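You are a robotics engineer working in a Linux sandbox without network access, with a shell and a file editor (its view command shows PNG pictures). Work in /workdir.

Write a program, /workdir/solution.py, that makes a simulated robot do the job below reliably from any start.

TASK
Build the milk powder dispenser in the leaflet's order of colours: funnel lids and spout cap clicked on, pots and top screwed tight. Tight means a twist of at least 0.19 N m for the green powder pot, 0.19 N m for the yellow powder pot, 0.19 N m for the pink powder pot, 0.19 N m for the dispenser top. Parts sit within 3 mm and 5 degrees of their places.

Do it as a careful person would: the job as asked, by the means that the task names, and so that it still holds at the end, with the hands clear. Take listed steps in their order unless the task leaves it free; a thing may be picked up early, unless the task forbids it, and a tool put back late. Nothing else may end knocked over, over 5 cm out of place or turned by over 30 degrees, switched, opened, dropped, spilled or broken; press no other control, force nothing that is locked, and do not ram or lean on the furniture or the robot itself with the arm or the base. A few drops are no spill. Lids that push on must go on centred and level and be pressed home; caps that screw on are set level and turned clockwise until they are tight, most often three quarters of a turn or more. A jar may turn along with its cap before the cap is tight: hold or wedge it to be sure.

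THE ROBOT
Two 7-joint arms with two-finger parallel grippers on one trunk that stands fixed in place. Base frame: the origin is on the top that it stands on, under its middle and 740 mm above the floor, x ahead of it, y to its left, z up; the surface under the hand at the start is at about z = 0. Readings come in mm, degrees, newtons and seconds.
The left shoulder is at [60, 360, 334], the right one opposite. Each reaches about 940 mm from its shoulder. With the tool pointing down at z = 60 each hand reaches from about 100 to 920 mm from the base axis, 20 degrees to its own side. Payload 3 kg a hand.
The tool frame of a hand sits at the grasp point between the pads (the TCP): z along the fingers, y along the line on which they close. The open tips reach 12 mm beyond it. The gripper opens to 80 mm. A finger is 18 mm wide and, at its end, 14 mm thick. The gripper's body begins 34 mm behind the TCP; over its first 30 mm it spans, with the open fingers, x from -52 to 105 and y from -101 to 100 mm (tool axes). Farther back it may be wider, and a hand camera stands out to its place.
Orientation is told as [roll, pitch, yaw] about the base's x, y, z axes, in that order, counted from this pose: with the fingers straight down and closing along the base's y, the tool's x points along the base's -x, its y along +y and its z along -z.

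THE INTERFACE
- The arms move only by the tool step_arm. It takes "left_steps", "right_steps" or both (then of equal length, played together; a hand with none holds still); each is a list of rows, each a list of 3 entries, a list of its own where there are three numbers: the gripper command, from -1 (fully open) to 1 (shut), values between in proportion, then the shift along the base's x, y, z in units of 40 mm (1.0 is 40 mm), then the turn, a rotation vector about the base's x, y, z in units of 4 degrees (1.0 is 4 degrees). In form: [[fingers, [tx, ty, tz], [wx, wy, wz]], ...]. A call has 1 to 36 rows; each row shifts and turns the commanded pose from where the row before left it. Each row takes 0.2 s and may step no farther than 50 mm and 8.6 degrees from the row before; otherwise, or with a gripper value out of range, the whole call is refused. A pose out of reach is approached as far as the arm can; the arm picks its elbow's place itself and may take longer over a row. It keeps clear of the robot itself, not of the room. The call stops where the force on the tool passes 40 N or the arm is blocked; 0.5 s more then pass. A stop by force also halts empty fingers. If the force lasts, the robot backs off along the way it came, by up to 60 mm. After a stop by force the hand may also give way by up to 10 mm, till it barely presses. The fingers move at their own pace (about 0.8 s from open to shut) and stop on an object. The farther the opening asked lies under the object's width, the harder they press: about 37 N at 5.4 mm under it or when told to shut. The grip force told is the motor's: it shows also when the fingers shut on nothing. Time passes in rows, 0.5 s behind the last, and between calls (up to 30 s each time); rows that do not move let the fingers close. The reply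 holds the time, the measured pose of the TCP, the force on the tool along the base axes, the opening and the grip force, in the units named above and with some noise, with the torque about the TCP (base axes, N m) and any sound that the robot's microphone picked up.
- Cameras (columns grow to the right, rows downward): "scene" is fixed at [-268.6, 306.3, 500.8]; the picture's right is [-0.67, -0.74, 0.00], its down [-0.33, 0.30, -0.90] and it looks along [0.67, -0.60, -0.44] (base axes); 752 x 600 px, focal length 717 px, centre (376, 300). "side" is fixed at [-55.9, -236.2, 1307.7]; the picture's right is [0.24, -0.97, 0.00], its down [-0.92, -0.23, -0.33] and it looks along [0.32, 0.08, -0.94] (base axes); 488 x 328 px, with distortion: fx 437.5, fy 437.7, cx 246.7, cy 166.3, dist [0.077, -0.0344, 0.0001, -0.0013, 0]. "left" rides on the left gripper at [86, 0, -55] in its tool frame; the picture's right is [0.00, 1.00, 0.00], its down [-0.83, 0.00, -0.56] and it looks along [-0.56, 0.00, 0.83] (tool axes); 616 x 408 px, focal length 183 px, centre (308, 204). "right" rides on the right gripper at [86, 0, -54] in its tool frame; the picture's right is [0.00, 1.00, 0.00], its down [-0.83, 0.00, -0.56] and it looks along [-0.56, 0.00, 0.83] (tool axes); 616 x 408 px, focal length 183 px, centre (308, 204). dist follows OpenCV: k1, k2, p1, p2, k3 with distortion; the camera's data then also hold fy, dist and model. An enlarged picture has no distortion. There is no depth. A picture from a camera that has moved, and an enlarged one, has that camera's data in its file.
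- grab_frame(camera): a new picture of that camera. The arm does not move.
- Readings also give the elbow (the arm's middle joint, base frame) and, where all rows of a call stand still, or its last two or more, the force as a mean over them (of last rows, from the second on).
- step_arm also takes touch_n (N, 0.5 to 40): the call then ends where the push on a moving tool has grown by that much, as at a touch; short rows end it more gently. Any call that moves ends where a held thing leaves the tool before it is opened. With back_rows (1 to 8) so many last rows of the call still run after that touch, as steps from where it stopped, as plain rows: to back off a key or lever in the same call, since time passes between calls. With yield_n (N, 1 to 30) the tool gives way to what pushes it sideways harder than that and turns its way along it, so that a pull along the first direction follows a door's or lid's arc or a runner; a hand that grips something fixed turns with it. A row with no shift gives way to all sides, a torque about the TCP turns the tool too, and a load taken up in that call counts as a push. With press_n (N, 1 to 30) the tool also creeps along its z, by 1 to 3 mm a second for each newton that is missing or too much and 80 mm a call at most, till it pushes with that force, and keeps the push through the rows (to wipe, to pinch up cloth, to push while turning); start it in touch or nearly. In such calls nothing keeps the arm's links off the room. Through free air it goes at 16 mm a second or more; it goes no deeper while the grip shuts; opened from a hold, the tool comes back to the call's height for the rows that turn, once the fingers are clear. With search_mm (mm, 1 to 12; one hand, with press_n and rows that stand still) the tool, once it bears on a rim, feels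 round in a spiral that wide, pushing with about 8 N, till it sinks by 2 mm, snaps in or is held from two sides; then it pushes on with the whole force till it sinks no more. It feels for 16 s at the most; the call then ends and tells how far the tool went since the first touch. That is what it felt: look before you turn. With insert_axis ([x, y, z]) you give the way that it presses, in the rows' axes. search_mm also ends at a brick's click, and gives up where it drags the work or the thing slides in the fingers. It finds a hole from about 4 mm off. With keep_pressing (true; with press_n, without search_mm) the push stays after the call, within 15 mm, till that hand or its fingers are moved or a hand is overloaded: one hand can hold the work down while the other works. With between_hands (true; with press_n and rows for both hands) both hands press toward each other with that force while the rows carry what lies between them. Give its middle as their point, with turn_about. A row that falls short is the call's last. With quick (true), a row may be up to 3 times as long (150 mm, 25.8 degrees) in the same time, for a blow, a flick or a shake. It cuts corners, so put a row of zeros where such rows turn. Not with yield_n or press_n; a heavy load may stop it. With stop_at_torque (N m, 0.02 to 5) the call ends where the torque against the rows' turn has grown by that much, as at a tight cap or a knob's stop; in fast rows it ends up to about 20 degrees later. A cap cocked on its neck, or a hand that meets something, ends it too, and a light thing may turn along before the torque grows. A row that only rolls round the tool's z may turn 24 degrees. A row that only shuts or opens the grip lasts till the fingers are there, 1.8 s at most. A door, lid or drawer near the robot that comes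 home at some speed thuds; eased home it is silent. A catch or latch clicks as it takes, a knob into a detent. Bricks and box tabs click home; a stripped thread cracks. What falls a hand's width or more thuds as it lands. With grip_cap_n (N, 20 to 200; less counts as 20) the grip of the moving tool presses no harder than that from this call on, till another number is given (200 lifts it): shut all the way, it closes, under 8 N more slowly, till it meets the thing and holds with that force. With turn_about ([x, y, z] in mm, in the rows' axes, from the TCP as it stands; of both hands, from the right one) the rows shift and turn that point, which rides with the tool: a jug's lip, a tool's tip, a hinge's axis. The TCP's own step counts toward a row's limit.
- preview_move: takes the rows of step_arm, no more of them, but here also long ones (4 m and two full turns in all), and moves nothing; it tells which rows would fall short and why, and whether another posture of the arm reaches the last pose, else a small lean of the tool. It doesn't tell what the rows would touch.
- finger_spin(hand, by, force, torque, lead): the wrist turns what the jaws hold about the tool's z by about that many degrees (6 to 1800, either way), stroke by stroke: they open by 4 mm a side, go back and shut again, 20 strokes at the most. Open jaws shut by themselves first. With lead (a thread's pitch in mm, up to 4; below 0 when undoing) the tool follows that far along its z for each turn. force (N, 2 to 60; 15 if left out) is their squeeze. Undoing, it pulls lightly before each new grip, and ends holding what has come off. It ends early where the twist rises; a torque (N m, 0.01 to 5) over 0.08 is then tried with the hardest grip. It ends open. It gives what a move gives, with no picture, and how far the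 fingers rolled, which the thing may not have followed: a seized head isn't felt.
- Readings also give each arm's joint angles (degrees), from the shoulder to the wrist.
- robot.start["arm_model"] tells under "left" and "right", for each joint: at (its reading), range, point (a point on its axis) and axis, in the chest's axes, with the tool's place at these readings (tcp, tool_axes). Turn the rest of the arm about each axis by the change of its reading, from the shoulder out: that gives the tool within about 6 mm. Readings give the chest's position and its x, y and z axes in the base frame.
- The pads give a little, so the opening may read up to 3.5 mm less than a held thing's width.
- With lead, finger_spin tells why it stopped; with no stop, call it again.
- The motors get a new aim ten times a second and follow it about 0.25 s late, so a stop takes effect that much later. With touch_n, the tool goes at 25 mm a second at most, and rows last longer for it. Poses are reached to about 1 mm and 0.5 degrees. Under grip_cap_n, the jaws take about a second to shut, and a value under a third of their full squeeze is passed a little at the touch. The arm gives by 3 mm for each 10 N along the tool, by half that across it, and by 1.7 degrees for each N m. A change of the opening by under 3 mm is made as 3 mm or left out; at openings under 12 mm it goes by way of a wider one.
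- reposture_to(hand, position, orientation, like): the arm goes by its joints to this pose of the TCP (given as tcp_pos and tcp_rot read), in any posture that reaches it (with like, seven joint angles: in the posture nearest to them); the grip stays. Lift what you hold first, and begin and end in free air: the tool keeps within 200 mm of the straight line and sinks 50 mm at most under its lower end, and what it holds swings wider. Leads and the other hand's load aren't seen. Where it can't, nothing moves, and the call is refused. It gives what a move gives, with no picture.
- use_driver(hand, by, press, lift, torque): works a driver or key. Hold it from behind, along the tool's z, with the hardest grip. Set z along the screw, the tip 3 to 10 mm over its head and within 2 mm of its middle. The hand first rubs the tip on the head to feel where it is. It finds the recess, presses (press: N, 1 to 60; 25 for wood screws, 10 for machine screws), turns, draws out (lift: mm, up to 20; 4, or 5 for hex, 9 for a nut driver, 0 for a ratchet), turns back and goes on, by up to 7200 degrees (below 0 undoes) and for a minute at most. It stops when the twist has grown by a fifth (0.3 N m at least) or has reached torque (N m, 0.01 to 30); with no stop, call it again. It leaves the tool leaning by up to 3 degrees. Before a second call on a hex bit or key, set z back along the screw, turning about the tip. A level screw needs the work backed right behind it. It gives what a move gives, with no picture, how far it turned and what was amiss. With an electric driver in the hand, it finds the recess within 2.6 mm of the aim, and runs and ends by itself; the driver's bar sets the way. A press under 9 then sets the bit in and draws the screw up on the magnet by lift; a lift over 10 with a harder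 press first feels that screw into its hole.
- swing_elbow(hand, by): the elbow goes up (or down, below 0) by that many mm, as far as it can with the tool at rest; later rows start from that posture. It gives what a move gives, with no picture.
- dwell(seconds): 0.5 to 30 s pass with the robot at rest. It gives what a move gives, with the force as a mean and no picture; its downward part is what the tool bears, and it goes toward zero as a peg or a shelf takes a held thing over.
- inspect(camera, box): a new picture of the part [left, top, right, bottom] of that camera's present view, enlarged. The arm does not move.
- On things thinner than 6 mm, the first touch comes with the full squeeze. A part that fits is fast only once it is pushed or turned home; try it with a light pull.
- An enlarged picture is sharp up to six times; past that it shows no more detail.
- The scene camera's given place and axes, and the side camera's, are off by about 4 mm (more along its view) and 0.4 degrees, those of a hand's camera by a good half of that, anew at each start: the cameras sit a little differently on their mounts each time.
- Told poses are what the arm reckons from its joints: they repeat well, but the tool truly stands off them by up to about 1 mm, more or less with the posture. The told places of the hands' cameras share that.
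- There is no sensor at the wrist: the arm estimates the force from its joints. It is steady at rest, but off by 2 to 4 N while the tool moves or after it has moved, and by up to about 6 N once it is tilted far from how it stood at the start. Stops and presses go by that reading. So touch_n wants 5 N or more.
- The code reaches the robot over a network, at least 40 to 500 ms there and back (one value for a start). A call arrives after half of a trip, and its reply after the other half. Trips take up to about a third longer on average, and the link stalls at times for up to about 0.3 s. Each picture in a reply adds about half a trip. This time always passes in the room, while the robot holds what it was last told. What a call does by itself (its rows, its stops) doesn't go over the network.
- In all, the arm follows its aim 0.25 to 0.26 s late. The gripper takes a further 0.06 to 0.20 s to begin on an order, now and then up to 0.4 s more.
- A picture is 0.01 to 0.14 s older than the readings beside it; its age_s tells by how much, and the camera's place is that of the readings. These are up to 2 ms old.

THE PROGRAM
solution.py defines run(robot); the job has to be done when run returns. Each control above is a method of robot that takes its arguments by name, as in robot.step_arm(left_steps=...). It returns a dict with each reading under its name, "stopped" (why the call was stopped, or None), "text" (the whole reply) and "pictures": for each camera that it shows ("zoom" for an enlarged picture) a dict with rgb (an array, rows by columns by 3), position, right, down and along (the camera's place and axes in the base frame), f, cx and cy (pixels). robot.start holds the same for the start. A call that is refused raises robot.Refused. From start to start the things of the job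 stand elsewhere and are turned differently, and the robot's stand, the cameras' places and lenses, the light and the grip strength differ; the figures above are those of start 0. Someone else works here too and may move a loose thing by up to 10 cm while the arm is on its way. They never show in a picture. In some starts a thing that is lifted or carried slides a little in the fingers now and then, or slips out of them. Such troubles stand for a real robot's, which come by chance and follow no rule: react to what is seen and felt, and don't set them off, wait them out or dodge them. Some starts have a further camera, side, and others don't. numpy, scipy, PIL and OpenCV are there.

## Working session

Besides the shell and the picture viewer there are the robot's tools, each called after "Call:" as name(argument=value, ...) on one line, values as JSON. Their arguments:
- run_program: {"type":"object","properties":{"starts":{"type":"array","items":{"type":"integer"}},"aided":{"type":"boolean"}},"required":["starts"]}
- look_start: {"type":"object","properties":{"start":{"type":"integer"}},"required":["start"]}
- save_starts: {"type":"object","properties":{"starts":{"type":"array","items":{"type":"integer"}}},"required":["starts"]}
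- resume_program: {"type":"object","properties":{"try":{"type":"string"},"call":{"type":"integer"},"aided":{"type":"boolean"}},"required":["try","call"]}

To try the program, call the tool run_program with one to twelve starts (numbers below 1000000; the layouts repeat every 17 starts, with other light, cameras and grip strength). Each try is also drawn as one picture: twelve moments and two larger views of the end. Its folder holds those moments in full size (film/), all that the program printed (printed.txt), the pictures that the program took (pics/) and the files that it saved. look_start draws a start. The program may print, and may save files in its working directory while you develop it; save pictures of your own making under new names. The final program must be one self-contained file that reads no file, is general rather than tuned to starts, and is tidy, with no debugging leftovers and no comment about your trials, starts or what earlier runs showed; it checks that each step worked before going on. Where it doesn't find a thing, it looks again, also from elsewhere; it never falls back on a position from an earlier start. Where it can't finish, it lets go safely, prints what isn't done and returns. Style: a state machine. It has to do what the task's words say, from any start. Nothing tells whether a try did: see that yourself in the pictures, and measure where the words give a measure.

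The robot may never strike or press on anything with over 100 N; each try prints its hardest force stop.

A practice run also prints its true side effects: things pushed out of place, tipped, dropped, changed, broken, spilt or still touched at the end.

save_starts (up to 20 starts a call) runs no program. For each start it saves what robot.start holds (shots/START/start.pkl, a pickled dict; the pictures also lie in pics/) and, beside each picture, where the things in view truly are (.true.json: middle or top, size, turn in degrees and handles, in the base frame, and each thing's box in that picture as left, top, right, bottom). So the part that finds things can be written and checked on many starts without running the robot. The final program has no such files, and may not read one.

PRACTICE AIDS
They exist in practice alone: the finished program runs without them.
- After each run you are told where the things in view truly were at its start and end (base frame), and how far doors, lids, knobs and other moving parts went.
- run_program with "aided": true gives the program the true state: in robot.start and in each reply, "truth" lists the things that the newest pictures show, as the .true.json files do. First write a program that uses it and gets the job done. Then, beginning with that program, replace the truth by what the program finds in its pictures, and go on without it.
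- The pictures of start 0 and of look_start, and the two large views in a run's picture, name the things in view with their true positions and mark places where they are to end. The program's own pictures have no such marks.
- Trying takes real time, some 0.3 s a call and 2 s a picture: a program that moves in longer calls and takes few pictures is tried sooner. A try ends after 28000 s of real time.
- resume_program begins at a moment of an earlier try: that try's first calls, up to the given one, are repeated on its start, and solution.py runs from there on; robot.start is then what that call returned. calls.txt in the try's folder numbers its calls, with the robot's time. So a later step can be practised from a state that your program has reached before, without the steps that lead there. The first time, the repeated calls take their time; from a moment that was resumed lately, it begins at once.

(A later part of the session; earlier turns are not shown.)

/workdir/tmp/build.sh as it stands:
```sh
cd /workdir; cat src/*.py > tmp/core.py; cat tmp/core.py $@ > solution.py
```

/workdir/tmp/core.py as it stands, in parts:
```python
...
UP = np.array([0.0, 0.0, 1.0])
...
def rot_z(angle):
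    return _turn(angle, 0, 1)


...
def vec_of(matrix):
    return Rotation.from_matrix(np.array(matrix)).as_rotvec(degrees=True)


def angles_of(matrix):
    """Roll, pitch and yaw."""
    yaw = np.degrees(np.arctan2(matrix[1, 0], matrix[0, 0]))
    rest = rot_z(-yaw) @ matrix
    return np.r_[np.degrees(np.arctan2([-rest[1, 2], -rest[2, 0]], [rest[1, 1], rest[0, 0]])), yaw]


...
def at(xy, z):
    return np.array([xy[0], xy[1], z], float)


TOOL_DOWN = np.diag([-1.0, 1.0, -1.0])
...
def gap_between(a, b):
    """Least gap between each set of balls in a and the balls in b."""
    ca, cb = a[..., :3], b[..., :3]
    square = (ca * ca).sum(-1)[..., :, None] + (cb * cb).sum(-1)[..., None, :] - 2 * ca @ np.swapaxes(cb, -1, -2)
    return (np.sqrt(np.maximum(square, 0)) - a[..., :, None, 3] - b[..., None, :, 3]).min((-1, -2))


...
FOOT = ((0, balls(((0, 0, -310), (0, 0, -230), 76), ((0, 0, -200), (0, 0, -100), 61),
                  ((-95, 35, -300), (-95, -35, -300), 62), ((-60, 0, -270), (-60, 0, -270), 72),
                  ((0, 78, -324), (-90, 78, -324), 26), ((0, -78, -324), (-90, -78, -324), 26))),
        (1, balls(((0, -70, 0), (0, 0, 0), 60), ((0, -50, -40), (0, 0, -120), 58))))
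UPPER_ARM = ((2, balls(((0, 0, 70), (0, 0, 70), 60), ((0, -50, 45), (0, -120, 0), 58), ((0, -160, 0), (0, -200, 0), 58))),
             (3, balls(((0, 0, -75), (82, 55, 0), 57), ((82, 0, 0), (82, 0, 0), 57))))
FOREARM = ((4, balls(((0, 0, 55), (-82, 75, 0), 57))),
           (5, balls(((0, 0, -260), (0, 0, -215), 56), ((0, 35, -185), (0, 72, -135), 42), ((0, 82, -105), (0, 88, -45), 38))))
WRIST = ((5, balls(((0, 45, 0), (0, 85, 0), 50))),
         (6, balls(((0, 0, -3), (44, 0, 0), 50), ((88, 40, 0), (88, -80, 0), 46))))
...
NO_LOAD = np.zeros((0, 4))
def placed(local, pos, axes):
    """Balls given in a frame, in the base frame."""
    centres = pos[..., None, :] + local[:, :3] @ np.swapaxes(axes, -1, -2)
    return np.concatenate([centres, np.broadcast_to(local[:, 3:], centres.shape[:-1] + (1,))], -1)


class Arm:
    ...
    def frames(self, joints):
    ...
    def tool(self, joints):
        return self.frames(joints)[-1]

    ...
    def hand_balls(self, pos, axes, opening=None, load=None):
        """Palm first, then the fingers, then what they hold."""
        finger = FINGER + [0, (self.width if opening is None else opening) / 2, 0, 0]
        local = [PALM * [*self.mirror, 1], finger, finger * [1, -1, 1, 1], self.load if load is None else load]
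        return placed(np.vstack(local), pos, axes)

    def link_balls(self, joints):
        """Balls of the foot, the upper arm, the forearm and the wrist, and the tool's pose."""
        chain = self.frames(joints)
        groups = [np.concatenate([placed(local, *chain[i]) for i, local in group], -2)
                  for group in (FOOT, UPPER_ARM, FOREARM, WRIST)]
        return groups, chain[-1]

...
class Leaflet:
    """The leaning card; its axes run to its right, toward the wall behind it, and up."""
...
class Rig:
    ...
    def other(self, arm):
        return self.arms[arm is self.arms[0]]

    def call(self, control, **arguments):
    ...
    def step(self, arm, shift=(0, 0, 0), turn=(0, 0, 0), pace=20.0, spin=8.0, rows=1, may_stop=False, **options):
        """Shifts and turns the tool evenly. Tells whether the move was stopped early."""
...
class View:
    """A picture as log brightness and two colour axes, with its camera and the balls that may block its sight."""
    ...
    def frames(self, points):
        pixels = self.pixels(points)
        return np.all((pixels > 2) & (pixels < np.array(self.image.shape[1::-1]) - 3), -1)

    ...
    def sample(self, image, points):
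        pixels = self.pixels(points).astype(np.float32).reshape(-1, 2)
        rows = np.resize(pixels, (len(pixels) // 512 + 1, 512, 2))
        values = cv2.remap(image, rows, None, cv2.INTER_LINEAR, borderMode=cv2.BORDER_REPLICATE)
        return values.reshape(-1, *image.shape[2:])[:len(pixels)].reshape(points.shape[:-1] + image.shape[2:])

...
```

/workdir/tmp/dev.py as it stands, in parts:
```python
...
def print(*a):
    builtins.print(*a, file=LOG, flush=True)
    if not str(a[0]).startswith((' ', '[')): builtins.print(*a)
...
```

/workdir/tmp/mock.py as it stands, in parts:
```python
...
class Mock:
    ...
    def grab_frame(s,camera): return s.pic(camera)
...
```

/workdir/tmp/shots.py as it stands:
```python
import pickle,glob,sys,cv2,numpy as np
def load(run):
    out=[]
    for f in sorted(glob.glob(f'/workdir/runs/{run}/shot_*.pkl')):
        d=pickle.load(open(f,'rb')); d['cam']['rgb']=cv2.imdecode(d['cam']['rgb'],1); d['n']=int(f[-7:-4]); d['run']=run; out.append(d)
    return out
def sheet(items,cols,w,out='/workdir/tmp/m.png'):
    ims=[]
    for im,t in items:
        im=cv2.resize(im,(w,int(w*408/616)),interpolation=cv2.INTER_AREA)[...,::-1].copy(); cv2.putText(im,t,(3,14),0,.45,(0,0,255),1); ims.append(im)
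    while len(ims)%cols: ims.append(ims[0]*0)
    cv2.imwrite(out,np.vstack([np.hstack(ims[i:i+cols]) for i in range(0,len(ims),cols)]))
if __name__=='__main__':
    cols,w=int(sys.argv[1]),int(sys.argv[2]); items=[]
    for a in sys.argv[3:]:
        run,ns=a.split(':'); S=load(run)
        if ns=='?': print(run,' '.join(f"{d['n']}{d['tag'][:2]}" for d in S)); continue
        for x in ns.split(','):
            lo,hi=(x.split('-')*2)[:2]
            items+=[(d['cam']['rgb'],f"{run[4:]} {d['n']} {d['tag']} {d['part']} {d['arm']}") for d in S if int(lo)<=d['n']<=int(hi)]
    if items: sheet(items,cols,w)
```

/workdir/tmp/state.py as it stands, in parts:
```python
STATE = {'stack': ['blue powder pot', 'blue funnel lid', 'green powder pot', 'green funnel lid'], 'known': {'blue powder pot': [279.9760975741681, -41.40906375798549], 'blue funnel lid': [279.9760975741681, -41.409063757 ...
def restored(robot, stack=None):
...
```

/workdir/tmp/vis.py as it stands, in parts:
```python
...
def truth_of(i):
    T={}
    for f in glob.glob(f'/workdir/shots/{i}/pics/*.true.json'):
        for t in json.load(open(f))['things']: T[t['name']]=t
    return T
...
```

```bash
cd /workdir && cat runs/019_start40/log.txt | cut -c1-250
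```

```text
['stopped', 'text', 'time', 'left_tcp_pos', 'left_tcp_rot', 'left_wrist_force', 'left_moment', 'left_grip_width', 'left_finger_force', 'left_joint angles', 'left_elbow', 'right_tcp_pos', 'right_tcp_rot', 'right_wrist_force', 'right_moment', 'right_gr
joints [ 47.7  -5.    7.9 158.6   2.9  26.5 -92.4] [ 41.  -37.8  -0.6 120.2  -0.3  97.5   0.2] [-164.  -99. -164.    6. -164.  -33. -209.] [164.  99. 164. 174. 164. 179. 119.]
0.0 47.0 -1.4967789664111724 [   1.53  -67.17  109.98  164.26 -124.87   37.53 -138.88]
0.0 47.0 -2.965675864794644 [   5.08  -77.71  111.7   162.49 -126.29   28.85 -130.24]
45.0 47.0 -4.9660824226874 [ 109.1     8.42   -7.8   166.56 -108.45   87.3  -184.47]
45.0 47.0 -5.421299554210571 [  59.59   10.71   39.55  167.1  -111.9    94.62 -186.78]
route [[  -2.  -67.   35.  170.  -87.    5. -155.]
 [  20.  -53.   54.  170. -119.    2. -153.]
 [   9.  -62.   94.  166. -123.   26. -145.]
 [   2.  -67.  110.  164. -125.   38. -139.]]
ok [ 20. -52.  17. 145. -44.  51. -77.] got [ 0.1  0.  -0.1  0.   0.1  0.  -0.4] gap 66 [403. 178. 571.]
ok [   9.  -59.   26.  158.  -65.   28. -116.] got [ 1.   0.5 -0.6 -0.2 -1.3  1.   0.7] gap 77 [398. 150. 526.]
ok [  -2.  -67.   35.  170.  -87.    5. -155.] got [ 1.9  1.3 -1.2 -0.2 -1.4  2.1  0.3] gap 19 [374. 154. 398.]
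ok [  20.  -53.   54.  170. -119.    2. -153.] got [-0.5 -0.6  0.7 -0.2 -0.4 -0.5  0.8] gap 9 [226.  61. 239.]
REFUSED [   9.  -62.   94.  166. -123.   26. -145.] [230.  15. 209.]  it found no way there; nothing moved
   trunk [26. 27. 29. 27. 25. 24. 23. 23. 24.] fore [102. 104. 106. 108. 110. 112. 113. 115. 117.]
   mast [89. 84. 79. 76. 74. 73. 72. 72. 69.] other [17. 15. 13. 13. 15. 19. 14. 13. 15.] z [239. 239. 237. 236. 233. 229. 224. 217. 209.]
REFUSED [  14.  -58.   74.  168. -121.   14. -149.] [235.  39. 233.]  it found no way there; nothing moved
   trunk [26. 26. 27. 28. 29. 28. 26. 26. 25.] fore [102. 103. 104. 105. 106. 107. 108. 109. 110.]
   mast [89. 86. 84. 81. 79. 78. 76. 75. 74.] other [17. 16. 15. 15. 13. 13. 13. 13. 15.] z [239. 239. 239. 238. 238. 237. 236. 235. 233.]
ok [  17.  -55.   64.  169. -120.    8. -151.] got [-0.   0.3 -0.4 -0.1 -0.5 -0.1  0. ] gap 5 [233.  50. 238.]
REFUSED [  14.  -58.   74.  168. -121.   14. -149.] [235.  39. 233.]  it found no way there; nothing moved
   trunk [30. 29. 29. 28. 27. 26. 26. 25. 25.] fore [106. 106. 107. 107. 108. 108. 109. 109. 110.]
   mast [80. 79. 78. 78. 77. 76. 75. 75. 74.] other [13. 12. 12. 12. 12. 13. 13. 14. 15.] z [238. 238. 238. 237. 236. 236. 235. 234. 233.]
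```

```bash
cd /workdir && cat > tmp/e14.py <<'EOF'

def run(robot):
    for h in ('left', 'right'):
        if h not in robot.start['pictures']: robot.start['pictures'][h] = robot.grab_frame(camera=h)['pictures'][h]
    job = restored(robot, STATE['stack'] + ['yellow powder pot']); job.fast.pop(); rig = job.rig
    arm = job.arm; holder = rig.other(arm)
    def gaps():
        (foot, upper, fore, wrist), tool = holder.link_balls(holder.joints); hand = holder.hand_balls(*tool)
        (f2, u2, fo2, w2), t2 = arm.link_balls(arm.joints); h2 = arm.hand_balls(*t2)
        return {a + '-' + b: int(gap_between(A, B)) for a, A in (('fore', fore), ('wrist', wrist), ('hand', hand)) for b, B in (('up', u2), ('fore', fo2), ('wrist', w2), ('hand', h2)) if gap_between(A, B) < 60}
    def to(j):
        j = np.array(j, float); pos, axes = holder.tool(j)
        try:
            rig.call('reposture_to', hand='left', position=pos.tolist(), orientation=angles_of(axes @ TOOL_DOWN).tolist(), like=j.tolist()); print('ok', j, gaps()); return True
        except Trouble as e:
            print('refused', j, robot.preview_move(left_steps=[[-1, ((pos - holder.pos) / 40).tolist(), (vec_of(axes @ holder.axes.T) / 4).tolist()]])['text'][:200]); return False
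    for j in ([20, -52, 17, 145, -44, 51, -77], [-2, -67, 35, 170, -87, 5, -155], [20, -53, 54, 170, -119, 2, -153], [17, -55, 64, 169, -120, 8, -151]): to(j)
    for k in range(5):
        if to([14, -58, 74, 168, -121, 14, -149]): break
        rig.step(arm, 12 * UP); print('raised', gaps())
    for k in range(5):
        if to([9, -62, 94, 166, -123, 26, -145]): break
        rig.step(arm, 12 * UP); print('raised', gaps())
    for k in range(5):
        if to([2, -67, 110, 164, -125, 38, -139]): break
        rig.step(arm, 12 * UP); print('raised', gaps())
EOF
sh tmp/build.sh tmp/dev.py tmp/state.py tmp/e14.py
```

```text
(no output)
```

Call:
resume_program(try="018_start40", call=214, aided=true)

```text
start 40: the program ran to its end; ended at 383 s after 51 calls; force stops 0; side effects: none; picture: runs/020_start40/film.png
truly, at the start (base frame, mm): blue powder pot middle [346.0, -264.0, 26.0], turned 62.0 degrees; blue funnel lid middle [188.0, -156.0, 12.0], turned 41.0 degrees; green powder pot middle [437.0, -442.0, 26.0], turned -85.0 degrees; green funnel lid middle [292.0, -352.0, 12.0], turned -123.0 degrees; yellow powder pot middle [192.0, 84.0, 26.0], turned -165.0 degrees; yellow funnel lid middle [62.0, 180.0, 12.0], turned 125.0 degrees; pink powder pot middle [519.0, -294.0, 26.0], turned -1.0 degrees; pink funnel lid middle [645.0, -478.0, 12.0], turned -131.0 degrees; spout cap middle [264.0, -170.0, 6.0], turned 132.0 degrees; dispenser top middle [407.0, -172.0, 14.0], turned 86.0 degrees; dispenser leaflet middle [527.0, 7.0, 133.0], turned -44.0 degrees
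truly, at the end (base frame, mm): blue powder pot middle [282.0, -41.0, 26.0], turned -107.0 degrees; blue funnel lid middle [282.0, -41.0, 58.0], turned -18.0 degrees; green powder pot middle [282.0, -41.0, 80.0], turned 140.0 degrees; green funnel lid middle [282.0, -41.0, 112.0], turned -8.0 degrees; yellow powder pot middle [282.0, -41.0, 134.0], turned -29.0 degrees; yellow funnel lid middle [62.0, 180.0, 12.0], turned 125.0 degrees; pink powder pot middle [519.0, -294.0, 26.0], turned -1.0 degrees; pink funnel lid middle [645.0, -478.0, 12.0], turned -131.0 degrees; spout cap middle [264.0, -170.0, 6.0], turned 132.0 degrees; dispenser top middle [407.0, -172.0, 14.0], turned 86.0 degrees; dispenser leaflet middle [527.0, 7.0, 133.0], turned -44.0 degrees
ok [ 20. -52.  17. 145. -44.  51. -77.] {}
ok [  -2.  -67.   35.  170.  -87.    5. -155.] {'hand-wrist': 47}
ok [  20.  -53.   54.  170. -119.    2. -153.] {'hand-wrist': 16, 'hand-hand': 42}
ok [  17.  -55.   64.  169. -120.    8. -151.] {'hand-wrist': 13, 'hand-hand': 32}
refused [  14.  -58.   74.  168. -121.   14. -149.] every row is in reach
raised {'hand-wrist': 20, 'hand-hand': 24}
refused [  14.  -58.   74.  168. -121.   14. -149.] every row is in reach
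raised {'hand-wrist': 28, 'hand-hand': 17}
refused [  14.  -58.   74.  168. -121.   14. -149.] every row is in reach
raised {'hand-wrist': 35, 'hand-hand': 14}
refused [  14.  -58.   74.  168. -121.   14. -149.] every row is in reach
raised {'hand-wrist': 44, 'hand-hand': 13}
refused [  14.  -58.   74.  168. -121.   14. -149.] every row is in reach
raised {'hand-wrist': 51, 'hand-hand': 13}
refused [   9.  -62.   94.  166. -123.   26. -145.] every row is in reach
raised {'hand-wrist': 59, 'hand-hand': 15}
refused [   9.  -62.   94.  166. -123.   26. -145.] every row is in reach
raised {'hand-hand': 20}
refused [   9.  -62.   94.  166. -123.   26. -145.] every row is in reach
raised {'hand-hand': 27}
refused [   9.  -62.   94.  166. -123.   26. -145.] every row is in reach
raised {'hand-hand': 36}
refused [   9.  -62.   94.  166. -123.   26. -145.] every row is in reach
raised {'hand-hand': 44}
refused [   2.  -67.  110.  164. -125.   38. -139.] every row is in reach
raised {'hand-hand': 47}
refused [   2.  -67.  110.  164. -125.   38. -139.] every row is in reach
raised {'hand-hand': 51}
refused [   2.  -67.  110.  164. -125.   38. -139.] every row is in reach
raised {'hand-hand': 58}
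refused [   2.  -67.  110.  164. -125.   38. -139.] every row is in reach
raised {}
refused [   2.  -67.  110.  164. -125.   38. -139.] every row is in reach
raised {}
```

```bash
cd /workdir && cat > tmp/t_self.py <<'EOF'
from vis import *
A=ARMS['left']
def rep(j,tag):
    j=np.array(j,float); ch=A.frames(j); out={}
    G={}
    for name,group in (('foot',FOOT),('up',UPPER_ARM),('fore',FOREARM),('wr',WRIST)):
        for i,local in group: G[f'{name}{i}']=placed(local,*ch[i])
    G['hand']=A.hand_balls(*ch[-1],80.)
    for a in ('fore5','wr5','wr6','hand'):
        for b in ('foot0','foot1','up2','up3'):
            g=gap_between(G[a],G[b])
            if g<60: out[a+'-'+b]=int(g)
    print(tag,j,out,'elbow',ch[4][0],'wrist',ch[6][0],'flange',ch[7][0],'tcp',ch[-1][0])
for j in ([-2,-67,35,170,-87,5,-155],[20,-53,54,170,-119,2,-153],[17,-55,64,169,-120,8,-151],[104.77,9.78,-11.99,164.05,-116.74,85.31,-184.78],[127.8,6.17,-18.13,171.57,-100.14,87.66,-182.19],[44.49,10.72,51.83,170.51,-114.71,96.49,-186.05],[45.87,1.08,-1.82,166.02,148.4,78.98,-173.25]): rep(j,'ok ')
for j in ([14,-58,74,168,-121,14,-149],[9,-62,94,166,-123,26,-145],[2,-67,110,164,-125,38,-139]): rep(j,'REF')
EOF
cd tmp && python3 t_self.py
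```

```text
ok  [  -2.  -67.   35.  170.  -87.    5. -155.] {'fore5-foot1': 36, 'fore5-up2': 10, 'fore5-up3': 36, 'wr5-foot1': 49, 'wr5-up2': 24} elbow [-202.6  303.6  519.6] wrist [182.4 232.1 489. ] flange [173.5 156.7 444.5] tcp [375.9 158.5 400.9]
ok  [  20.  -53.   54.  170. -119.    2. -153.] {'fore5-foot1': 52, 'fore5-up2': 22, 'fore5-up3': 36, 'wr5-up2': 33, 'wr6-up2': 25} elbow [-172.5  373.7  562.8] wrist [108.8 144.  413.3] flange [ 63.7 148.  337.8] tcp [222.5  60.2 238.2]
ok  [  17.  -55.   64.  169. -120.    8. -151.] {'fore5-foot1': 58, 'fore5-up2': 16, 'fore5-up3': 36, 'wr5-up2': 28, 'wr6-up2': 29} elbow [-189.3  358.8  544.8] wrist [ 90.2 128.4 393. ] flange [ 60.2 141.  311.2] tcp [230.   50.4 234.9]
ok  [ 104.8    9.8  -12.   164.1 -116.7   85.3 -184.8] {'fore5-up3': 36} elbow [ 42.7 226.9 631.6] wrist [ 49.4 101.8 259.4] flange [ 45.8  95.4 171.7] tcp [225.   -8.1 171.7]
ok  [ 127.8    6.2  -18.1  171.6 -100.1   87.7 -182.2] {'fore5-foot0': 44, 'fore5-foot1': 18, 'fore5-up2': 39, 'fore5-up3': 36, 'wr5-foot0': 22, 'wr5-foot1': 14} elbow [ 11.8 255.9 639.6] wrist [ -9.9 157.9 259.9] flange [-11.6 155.  172. ] tcp [167.7  51.5 172. ]
ok  [  44.5   10.7   51.8  170.5 -114.7   96.5 -186.1] {'fore5-foot0': 54, 'fore5-foot1': 45, 'fore5-up2': 17, 'fore5-up3': 36, 'wr5-foot0': 34, 'wr5-foot1': 41, 'wr5-up2': 28} elbow [ 92.3 237.5 634.9] wrist [ 26.8 142.4 259.5] flange [ 22.2 134.4 172. ] tcp [201.5  30.9 172. ]
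ok  [  45.9    1.1   -1.8  166.   148.4   79.  -173.2] {'fore5-up3': 36} elbow [123.5 298.5 648.3] wrist [243.1 183.1 292.4] flange [253.1 185.8 205. ] tcp [306.7 -14.2 205. ]
REF [  14.  -58.   74.  168. -121.   14. -149.] {'fore5-up2': 12, 'fore5-up3': 36, 'wr5-up2': 24, 'wr6-up2': 37} elbow [-207.4  345.1  520.6] wrist [ 73.  116.1 368.2] flange [ 60.1 136.8 283.6] tcp [235.3  38.9 233. ]
REF [   9.  -62.   94.  166. -123.   26. -145.] {'fore5-up2': 10, 'fore5-up3': 36, 'wr5-up2': 24} elbow [-231.   322.9  477.2] wrist [ 43.9 104.7 301. ] flange [ 61.8 139.3 222.1] tcp [225.7  14.1 204.2]
REF [   2.  -67.  110.  164. -125.   38. -139.] {'fore5-up2': 21, 'fore5-up3': 36, 'wr5-up2': 35} elbow [-244.3  293.2  431.4] wrist [ 43.5 109.  237.8] flange [ 85.2 148.9 171.3] tcp [228.8  -0.2 172. ]
```

```bash
cd /workdir && ls runs/020_start40 runs/020_start40/film runs/020_start40/pics | head -50; python3 - <<'EOF'
import pickle,numpy as np
for i in range(17):
    st=pickle.load(open(f'/workdir/shots/{i}/start.pkl','rb'))
    print(i,{k:np.round(v['position']).tolist() for k,v in st['pictures'].items() if k in('scene','side')})
EOF
```

```text
runs/020_start40:
calls.txt
film
film.png
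log.txt
pics
printed.txt
solution.py

runs/020_start40/film:
00_349s.png
01_349s.png
02_349s.png
03_368s.png
04_368s.png
05_368s.png
06_368s.png
07_368s.png
08_368s.png
09_383s.png
10_383s.png
11_383s.png

runs/020_start40/pics:
252_left.json
252_left.png
253_right.json
253_right.png
0 {'scene': [-269.0, 306.0, 501.0], 'side': [-56.0, -236.0, 1308.0]}
1 {'scene': [432.0, -984.0, 515.0], 'side': [-64.0, -118.0, 1015.0]}
2 {'scene': [-376.0, 291.0, 317.0], 'side': [48.0, -97.0, 996.0]}
3 {'scene': [732.0, -1527.0, 546.0], 'side': [451.0, -254.0, 1175.0]}
4 {'scene': [431.0, 1059.0, 658.0], 'side': [-89.0, 57.0, 1104.0]}
5 {'scene': [521.0, -1071.0, 416.0], 'side': [102.0, -514.0, 1396.0]}
6 {'scene': [305.0, -1100.0, 578.0], 'side': [410.0, -25.0, 1136.0]}
7 {'scene': [482.0, -975.0, 384.0], 'side': [98.0, -278.0, 1095.0]}
8 {'scene': [418.0, -960.0, 482.0], 'side': [315.0, 70.0, 1132.0]}
9 {'scene': [548.0, -1054.0, 452.0], 'side': [590.0, -144.0, 1433.0]}
10 {'scene': [-525.0, -47.0, 508.0], 'side': [501.0, -196.0, 1072.0]}
11 {'scene': [711.0, -1360.0, 609.0], 'side': [188.0, -145.0, 1150.0]}
12 {'scene': [-927.0, 205.0, 461.0], 'side': [-92.0, -105.0, 1041.0]}
13 {'scene': [678.0, -1028.0, 329.0], 'side': [123.0, -158.0, 1120.0]}
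14 {'scene': [633.0, -920.0, 475.0], 'side': [185.0, -306.0, 1124.0]}
15 {'scene': [451.0, -880.0, 450.0], 'side': [40.0, -111.0, 1104.0]}
16 {'scene': [794.0, -1000.0, 390.0], 'side': [119.0, -7.0, 1096.0]}
```

View /workdir/runs/020_start40/film.png

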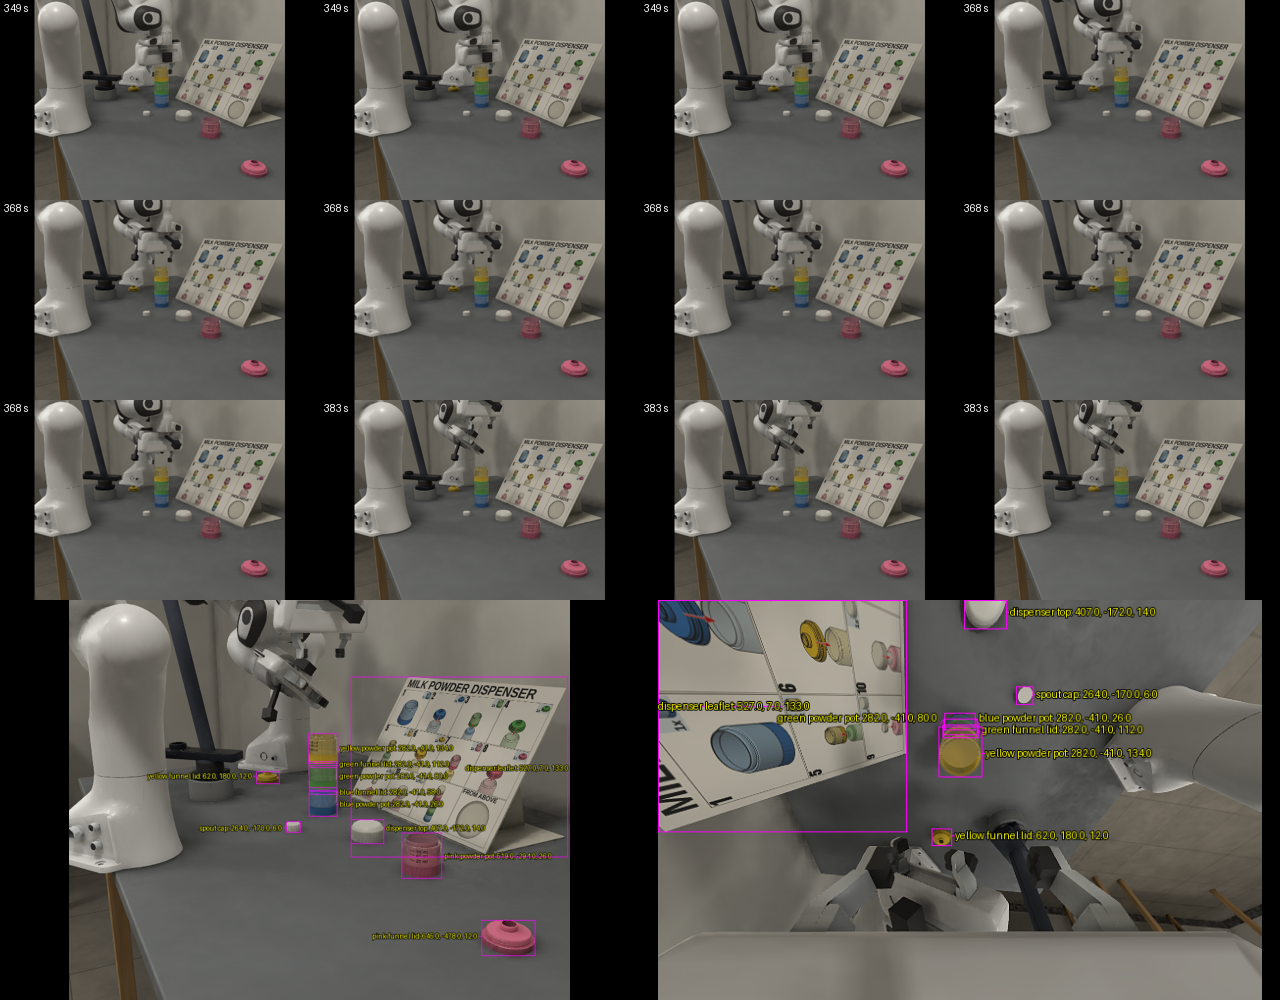

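```bash
cd /workdir && python3 - <<'EOF'
import pickle,numpy as np,cv2
st=pickle.load(open('/workdir/shots/6/start.pkl','rb'))
ims=[]
for k in('scene','side','left','right'):
    im=np.clip(st['pictures'][k]['rgb']*1.3,0,255).astype(np.uint8); s=500/im.shape[0]; im=cv2.resize(im,None,fx=s,fy=s); im=np.pad(im,((0,0),(0,max(0,800-im.shape[1])),(0,0)))[:500,:800]; ims.append(im)
cv2.imwrite('tmp/m.png',np.vstack([np.hstack(ims[:2]),np.hstack(ims[2:])])[...,::-1])
print(st['left_tcp_pos'],st['right_tcp_pos'],st['left_elbow'])
EOF
```

```text
[598.3, -81.5, 303.8] [361.8, -398.4, 284.2] [235.0, 224.8, 574.9]
```

View /workdir/tmp/m.png

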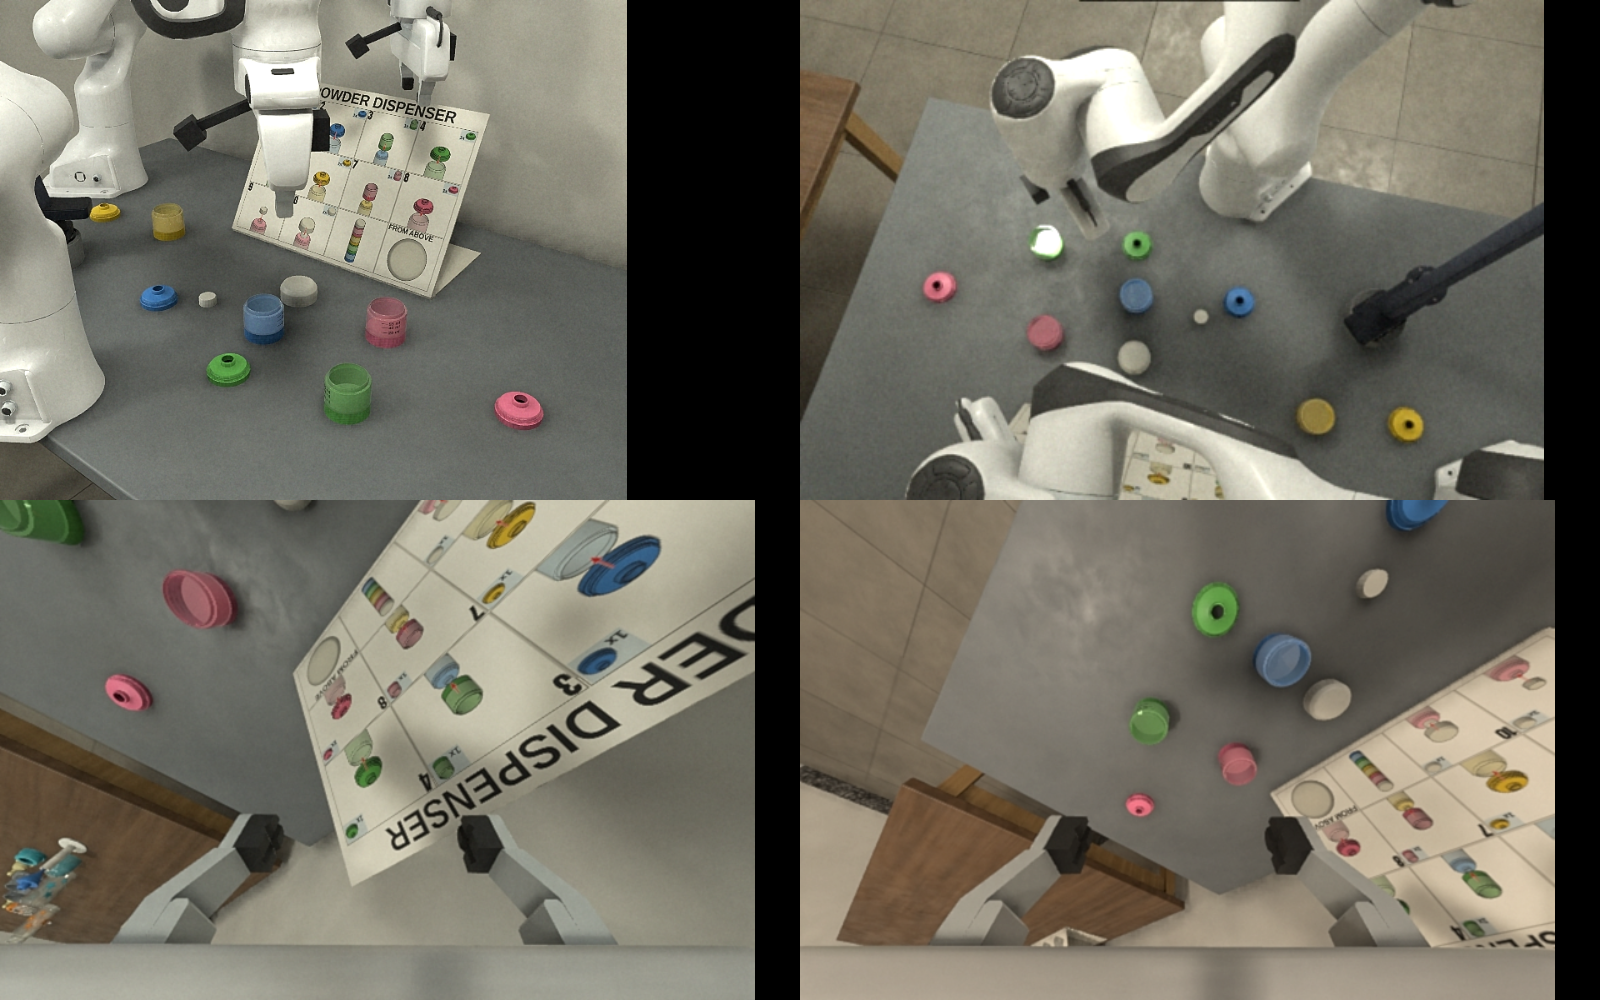

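```bash
cd /workdir/tmp && cat > t_wall.py <<'EOF'
from vis import *
st=pickle.load(open('/workdir/shots/6/start.pkl','rb')); c=st['pictures']['scene']; s=500/c['rgb'].shape[0]
def hit(c,u,v,z=0):
    d=np.array(c['along'])+(u-c['cx'])/c['f']*np.array(c['right'])+(v-c['cy'])/c['f']*np.array(c['down']); p=np.array(c['position']); return p+d*(z-p[2])/d[2]
T=truth_of(6); L=T['dispenser leaflet']; lf=Leaflet(np.array(L['centre'][:2]),L['yaw']); print(L['centre'],L['yaw'])
for uv in ((175,138),(145,146),(10,178),(620,267),(240,157)):
    p=hit(c,uv[0]/s,uv[1]/s); print(uv,p,lf.local(p))
for e in ([-202.6,303.6,519.6],[-172.5,373.7,562.8],[-189.3,358.8,544.8],[-207.4,345.1,520.6],[-231.,322.9,477.2],[-244.3,293.2,431.4],[60,360,0]): print(e,lf.local(np.array(e)))
for i in range(17):
    L=truth_of(i)['dispenser leaflet']; lf=Leaflet(np.array(L['centre'][:2]),L['yaw']); print(i,L['centre'],L['yaw'],lf.local(np.array([[60,360,0],[60,-360,0.]]))[:,:2].tolist().__repr__()[:0],lf.local(np.array([[60,360,0],[60,-360,0.]]))[:,:2].ravel())
EOF
python3 t_wall.py; cd ..; python3 - <<'EOF'
import pickle,numpy as np,cv2
ims=[]
for i in range(17):
    st=pickle.load(open(f'/workdir/shots/{i}/start.pkl','rb'))
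    im=np.clip(st['pictures']['scene']['rgb']*1.3,0,255).astype(np.uint8); im=cv2.resize(im,(376,300)); cv2.putText(im,str(i),(5,25),0,.8,(255,255,0),2); ims.append(im)
ims+= [0*ims[0]]*3
cv2.imwrite('tmp/m.png',np.vstack([np.hstack(ims[k:k+5]) for k in range(0,20,5)])[...,::-1])
EOF
```

```text
[527.0, 7.0, 133.0] -44.0
(175, 138) [171.7 679.5   0. ] [-722.7  237.     0. ]
(145, 146) [ 98.5 624.3   0. ] [-737.   146.4    0. ]
(10, 178) [-187.3  438.5    0. ] [-813.5 -185.8    0. ]
(620, 267) [ 969.9 -136.     0. ] [417.9 204.8   0. ]
(240, 157) [336.7 509.8   0. ] [-486.2  229.5    0. ]
[-202.6, 303.6, 519.6] [-730.9 -293.5  519.6]
[-172.5, 373.7, 562.8] [-757.9 -222.1  562.8]
[-189.3, 358.8, 544.8] [-759.6 -244.5  544.8]
[-207.4, 345.1, 520.6] [-763.1 -266.9  520.6]
[-231.0, 322.9, 477.2] [-764.7 -299.3  477.2]
[-244.3, 293.2, 431.4] [-753.6 -329.9  431.4]
[60, 360, 0] [-581.1  -70.5    0. ]
0 [505.0, 90.0, 133.0] -49.0  [-495.7 -158.7   47.7 -631.1]
1 [498.0, 93.0, 133.0] -58.0  [-458.5 -230.   152.1 -611.5]
2 [592.0, 16.0, 133.0] -54.0  [-591.  -228.2   -8.5 -651.4]
3 [536.0, -5.0, 133.0] -43.0  [-597.1  -57.7 -106.  -584.3]
4 [587.0, -245.0, 133.0] -87.0  [-631.8 -494.6   87.3 -532.3]
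5 [493.0, 57.0, 133.0] -42.0  [-524.5  -64.6  -42.8 -599.6]
6 [527.0, 7.0, 133.0] -44.0  [-581.1  -70.5  -81.  -588.4]
7 [592.0, 14.0, 133.0] -37.0  [-633.1  -43.8 -199.8 -618.9]
8 [560.0, 71.0, 133.0] -47.0  [-552.4 -168.6  -25.8 -659.6]
9 [521.0, 71.0, 133.0] -40.0  [-538.9  -74.9  -76.1 -626.5]
10 [565.0, 49.0, 133.0] -47.0  [-571.9 -157.2  -45.3 -648.3]
11 [557.0, -11.0, 133.0] -45.0  [-613.8  -89.1 -104.7 -598.2]
12 [516.0, 114.0, 133.0] -47.0  [-490.9 -165.7   35.7 -656.8]
13 [496.0, 60.0, 133.0] -48.0  [-514.7 -123.3   20.4 -605. ]
14 [515.0, 116.0, 133.0] -43.0  [-499.2 -131.9   -8.1 -658.4]
15 [601.0, -105.0, 133.0] -96.0  [-405.9 -586.6  310.2 -511.4]
16 [477.0, 122.0, 133.0] -35.0  [-478.1  -44.2  -65.1 -634. ]
```

View /workdir/tmp/m.png

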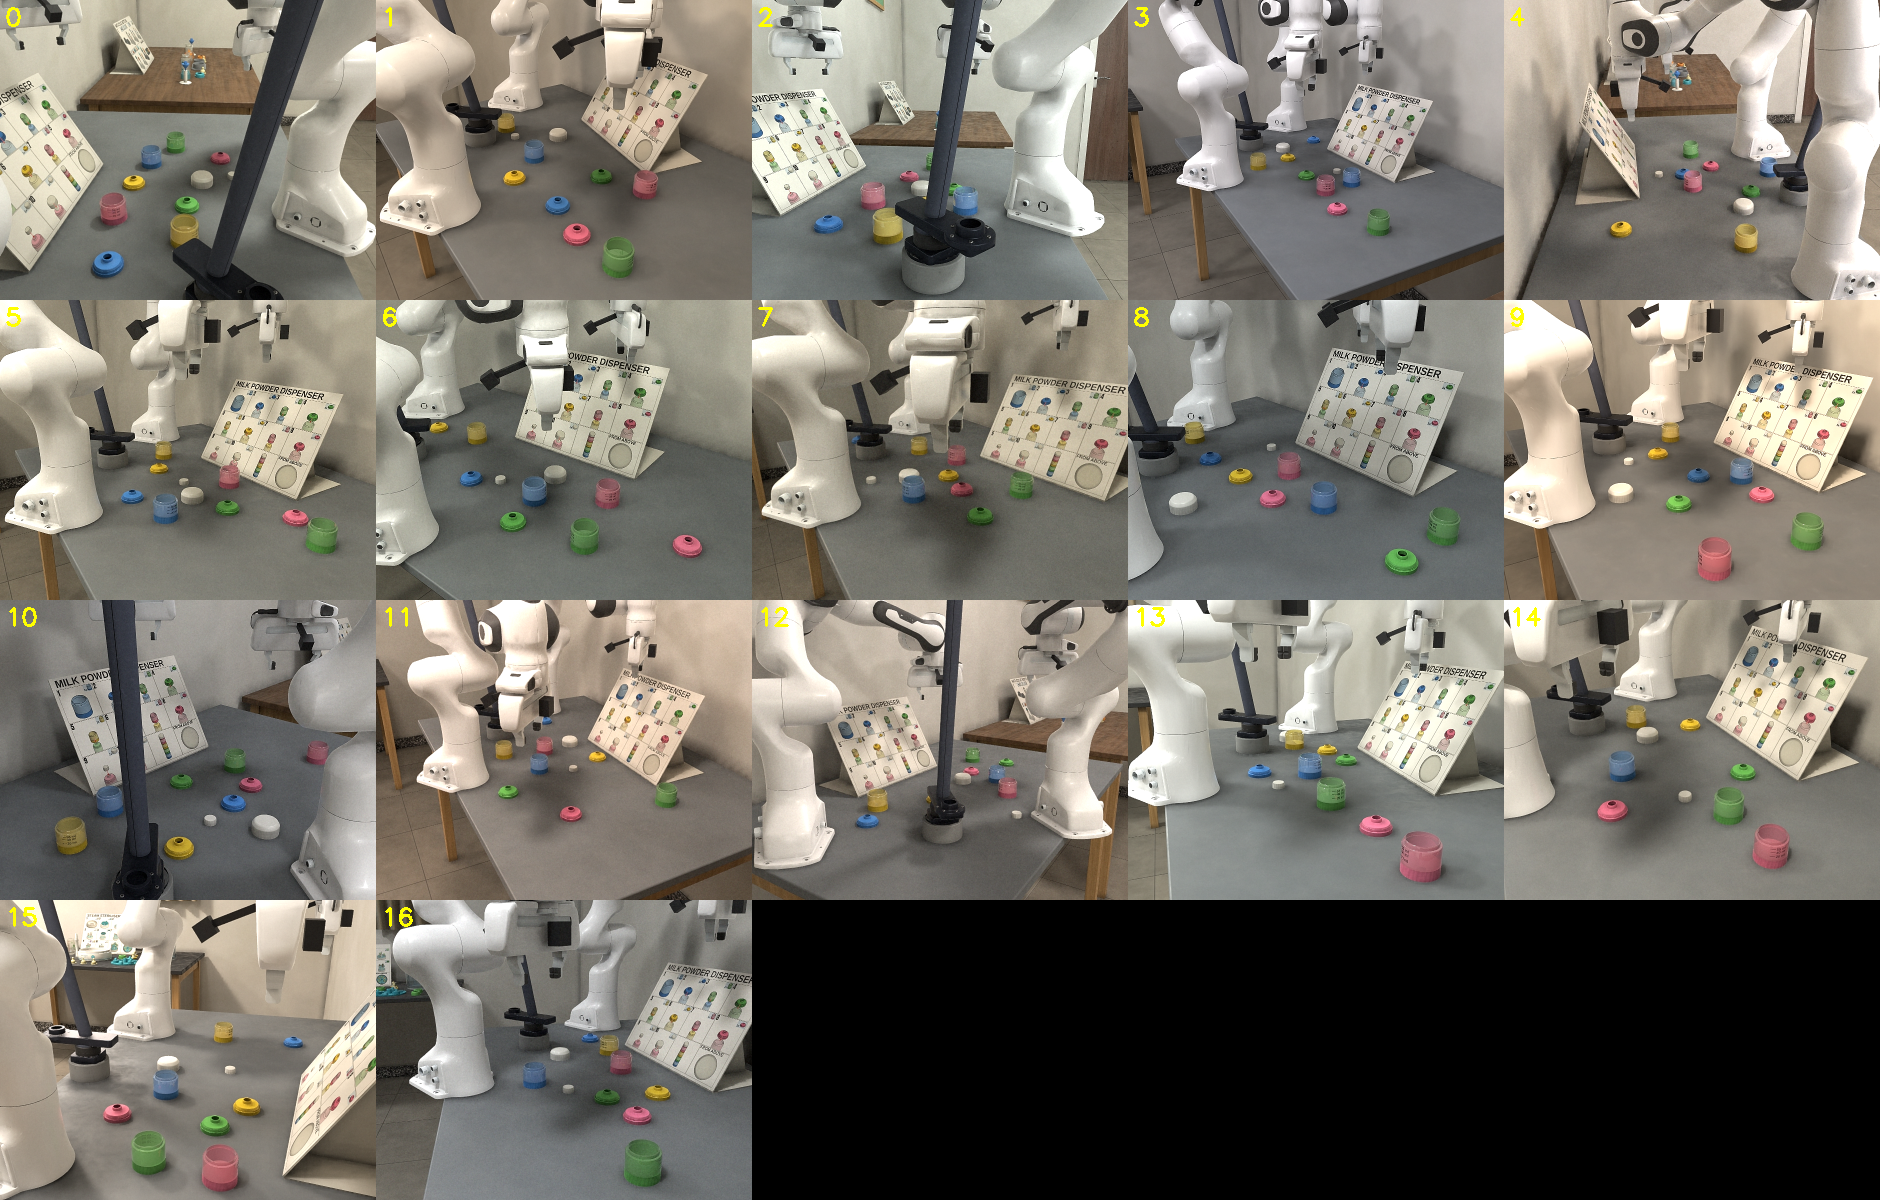

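```bash
cd /workdir/tmp && cat > t_wall2.py <<'EOF'
from vis import *
ims=[]
for i in (1,3,5,6,7,8,9,11,13,14,16,4):
    st=pickle.load(open(f'/workdir/shots/{i}/start.pkl','rb'))
    L=truth_of(i)['dispenser leaflet']; lf=Leaflet(np.array(L['centre'][:2]),L['yaw'])
    c=st['pictures']['scene']; v=View(c,np.array(c['position']),NO_LOAD)
    u,n=np.meshgrid(np.arange(-1000,-200,2.),np.arange(350,-550,-2.)); P=np.dstack([u,n,0*u])@rot_z(lf.yaw).T+at(lf.middle,0)
    im=v.sample(np.asarray(c['rgb'],np.float32),P); im=np.clip(im*130/np.median(im),0,255).astype(np.uint8)*v.frames(P)[...,None].astype(np.uint8); im=np.ascontiguousarray(im)
    s=lf.local(np.array([60,360,0.])); cv2.circle(im,(int((s[0]+1000)/2),int((350-s[1])/2)),4,(255,0,0),-1)
    for k in range(-1000,-200,100): cv2.line(im,((k+1000)//2,0),((k+1000)//2,450),(0,255,0) if k==-800 else (255,255,0),1) if k in(-900,-800,-700) else 0
    cv2.putText(im,str(i),(300,25),0,.8,(255,255,0),2); ims.append(im)
cv2.imwrite('m.png',np.vstack([np.hstack(ims[k:k+4]) for k in range(0,12,4)])[...,::-1])
EOF
python3 t_wall2.py
```

```text
(no output)
```

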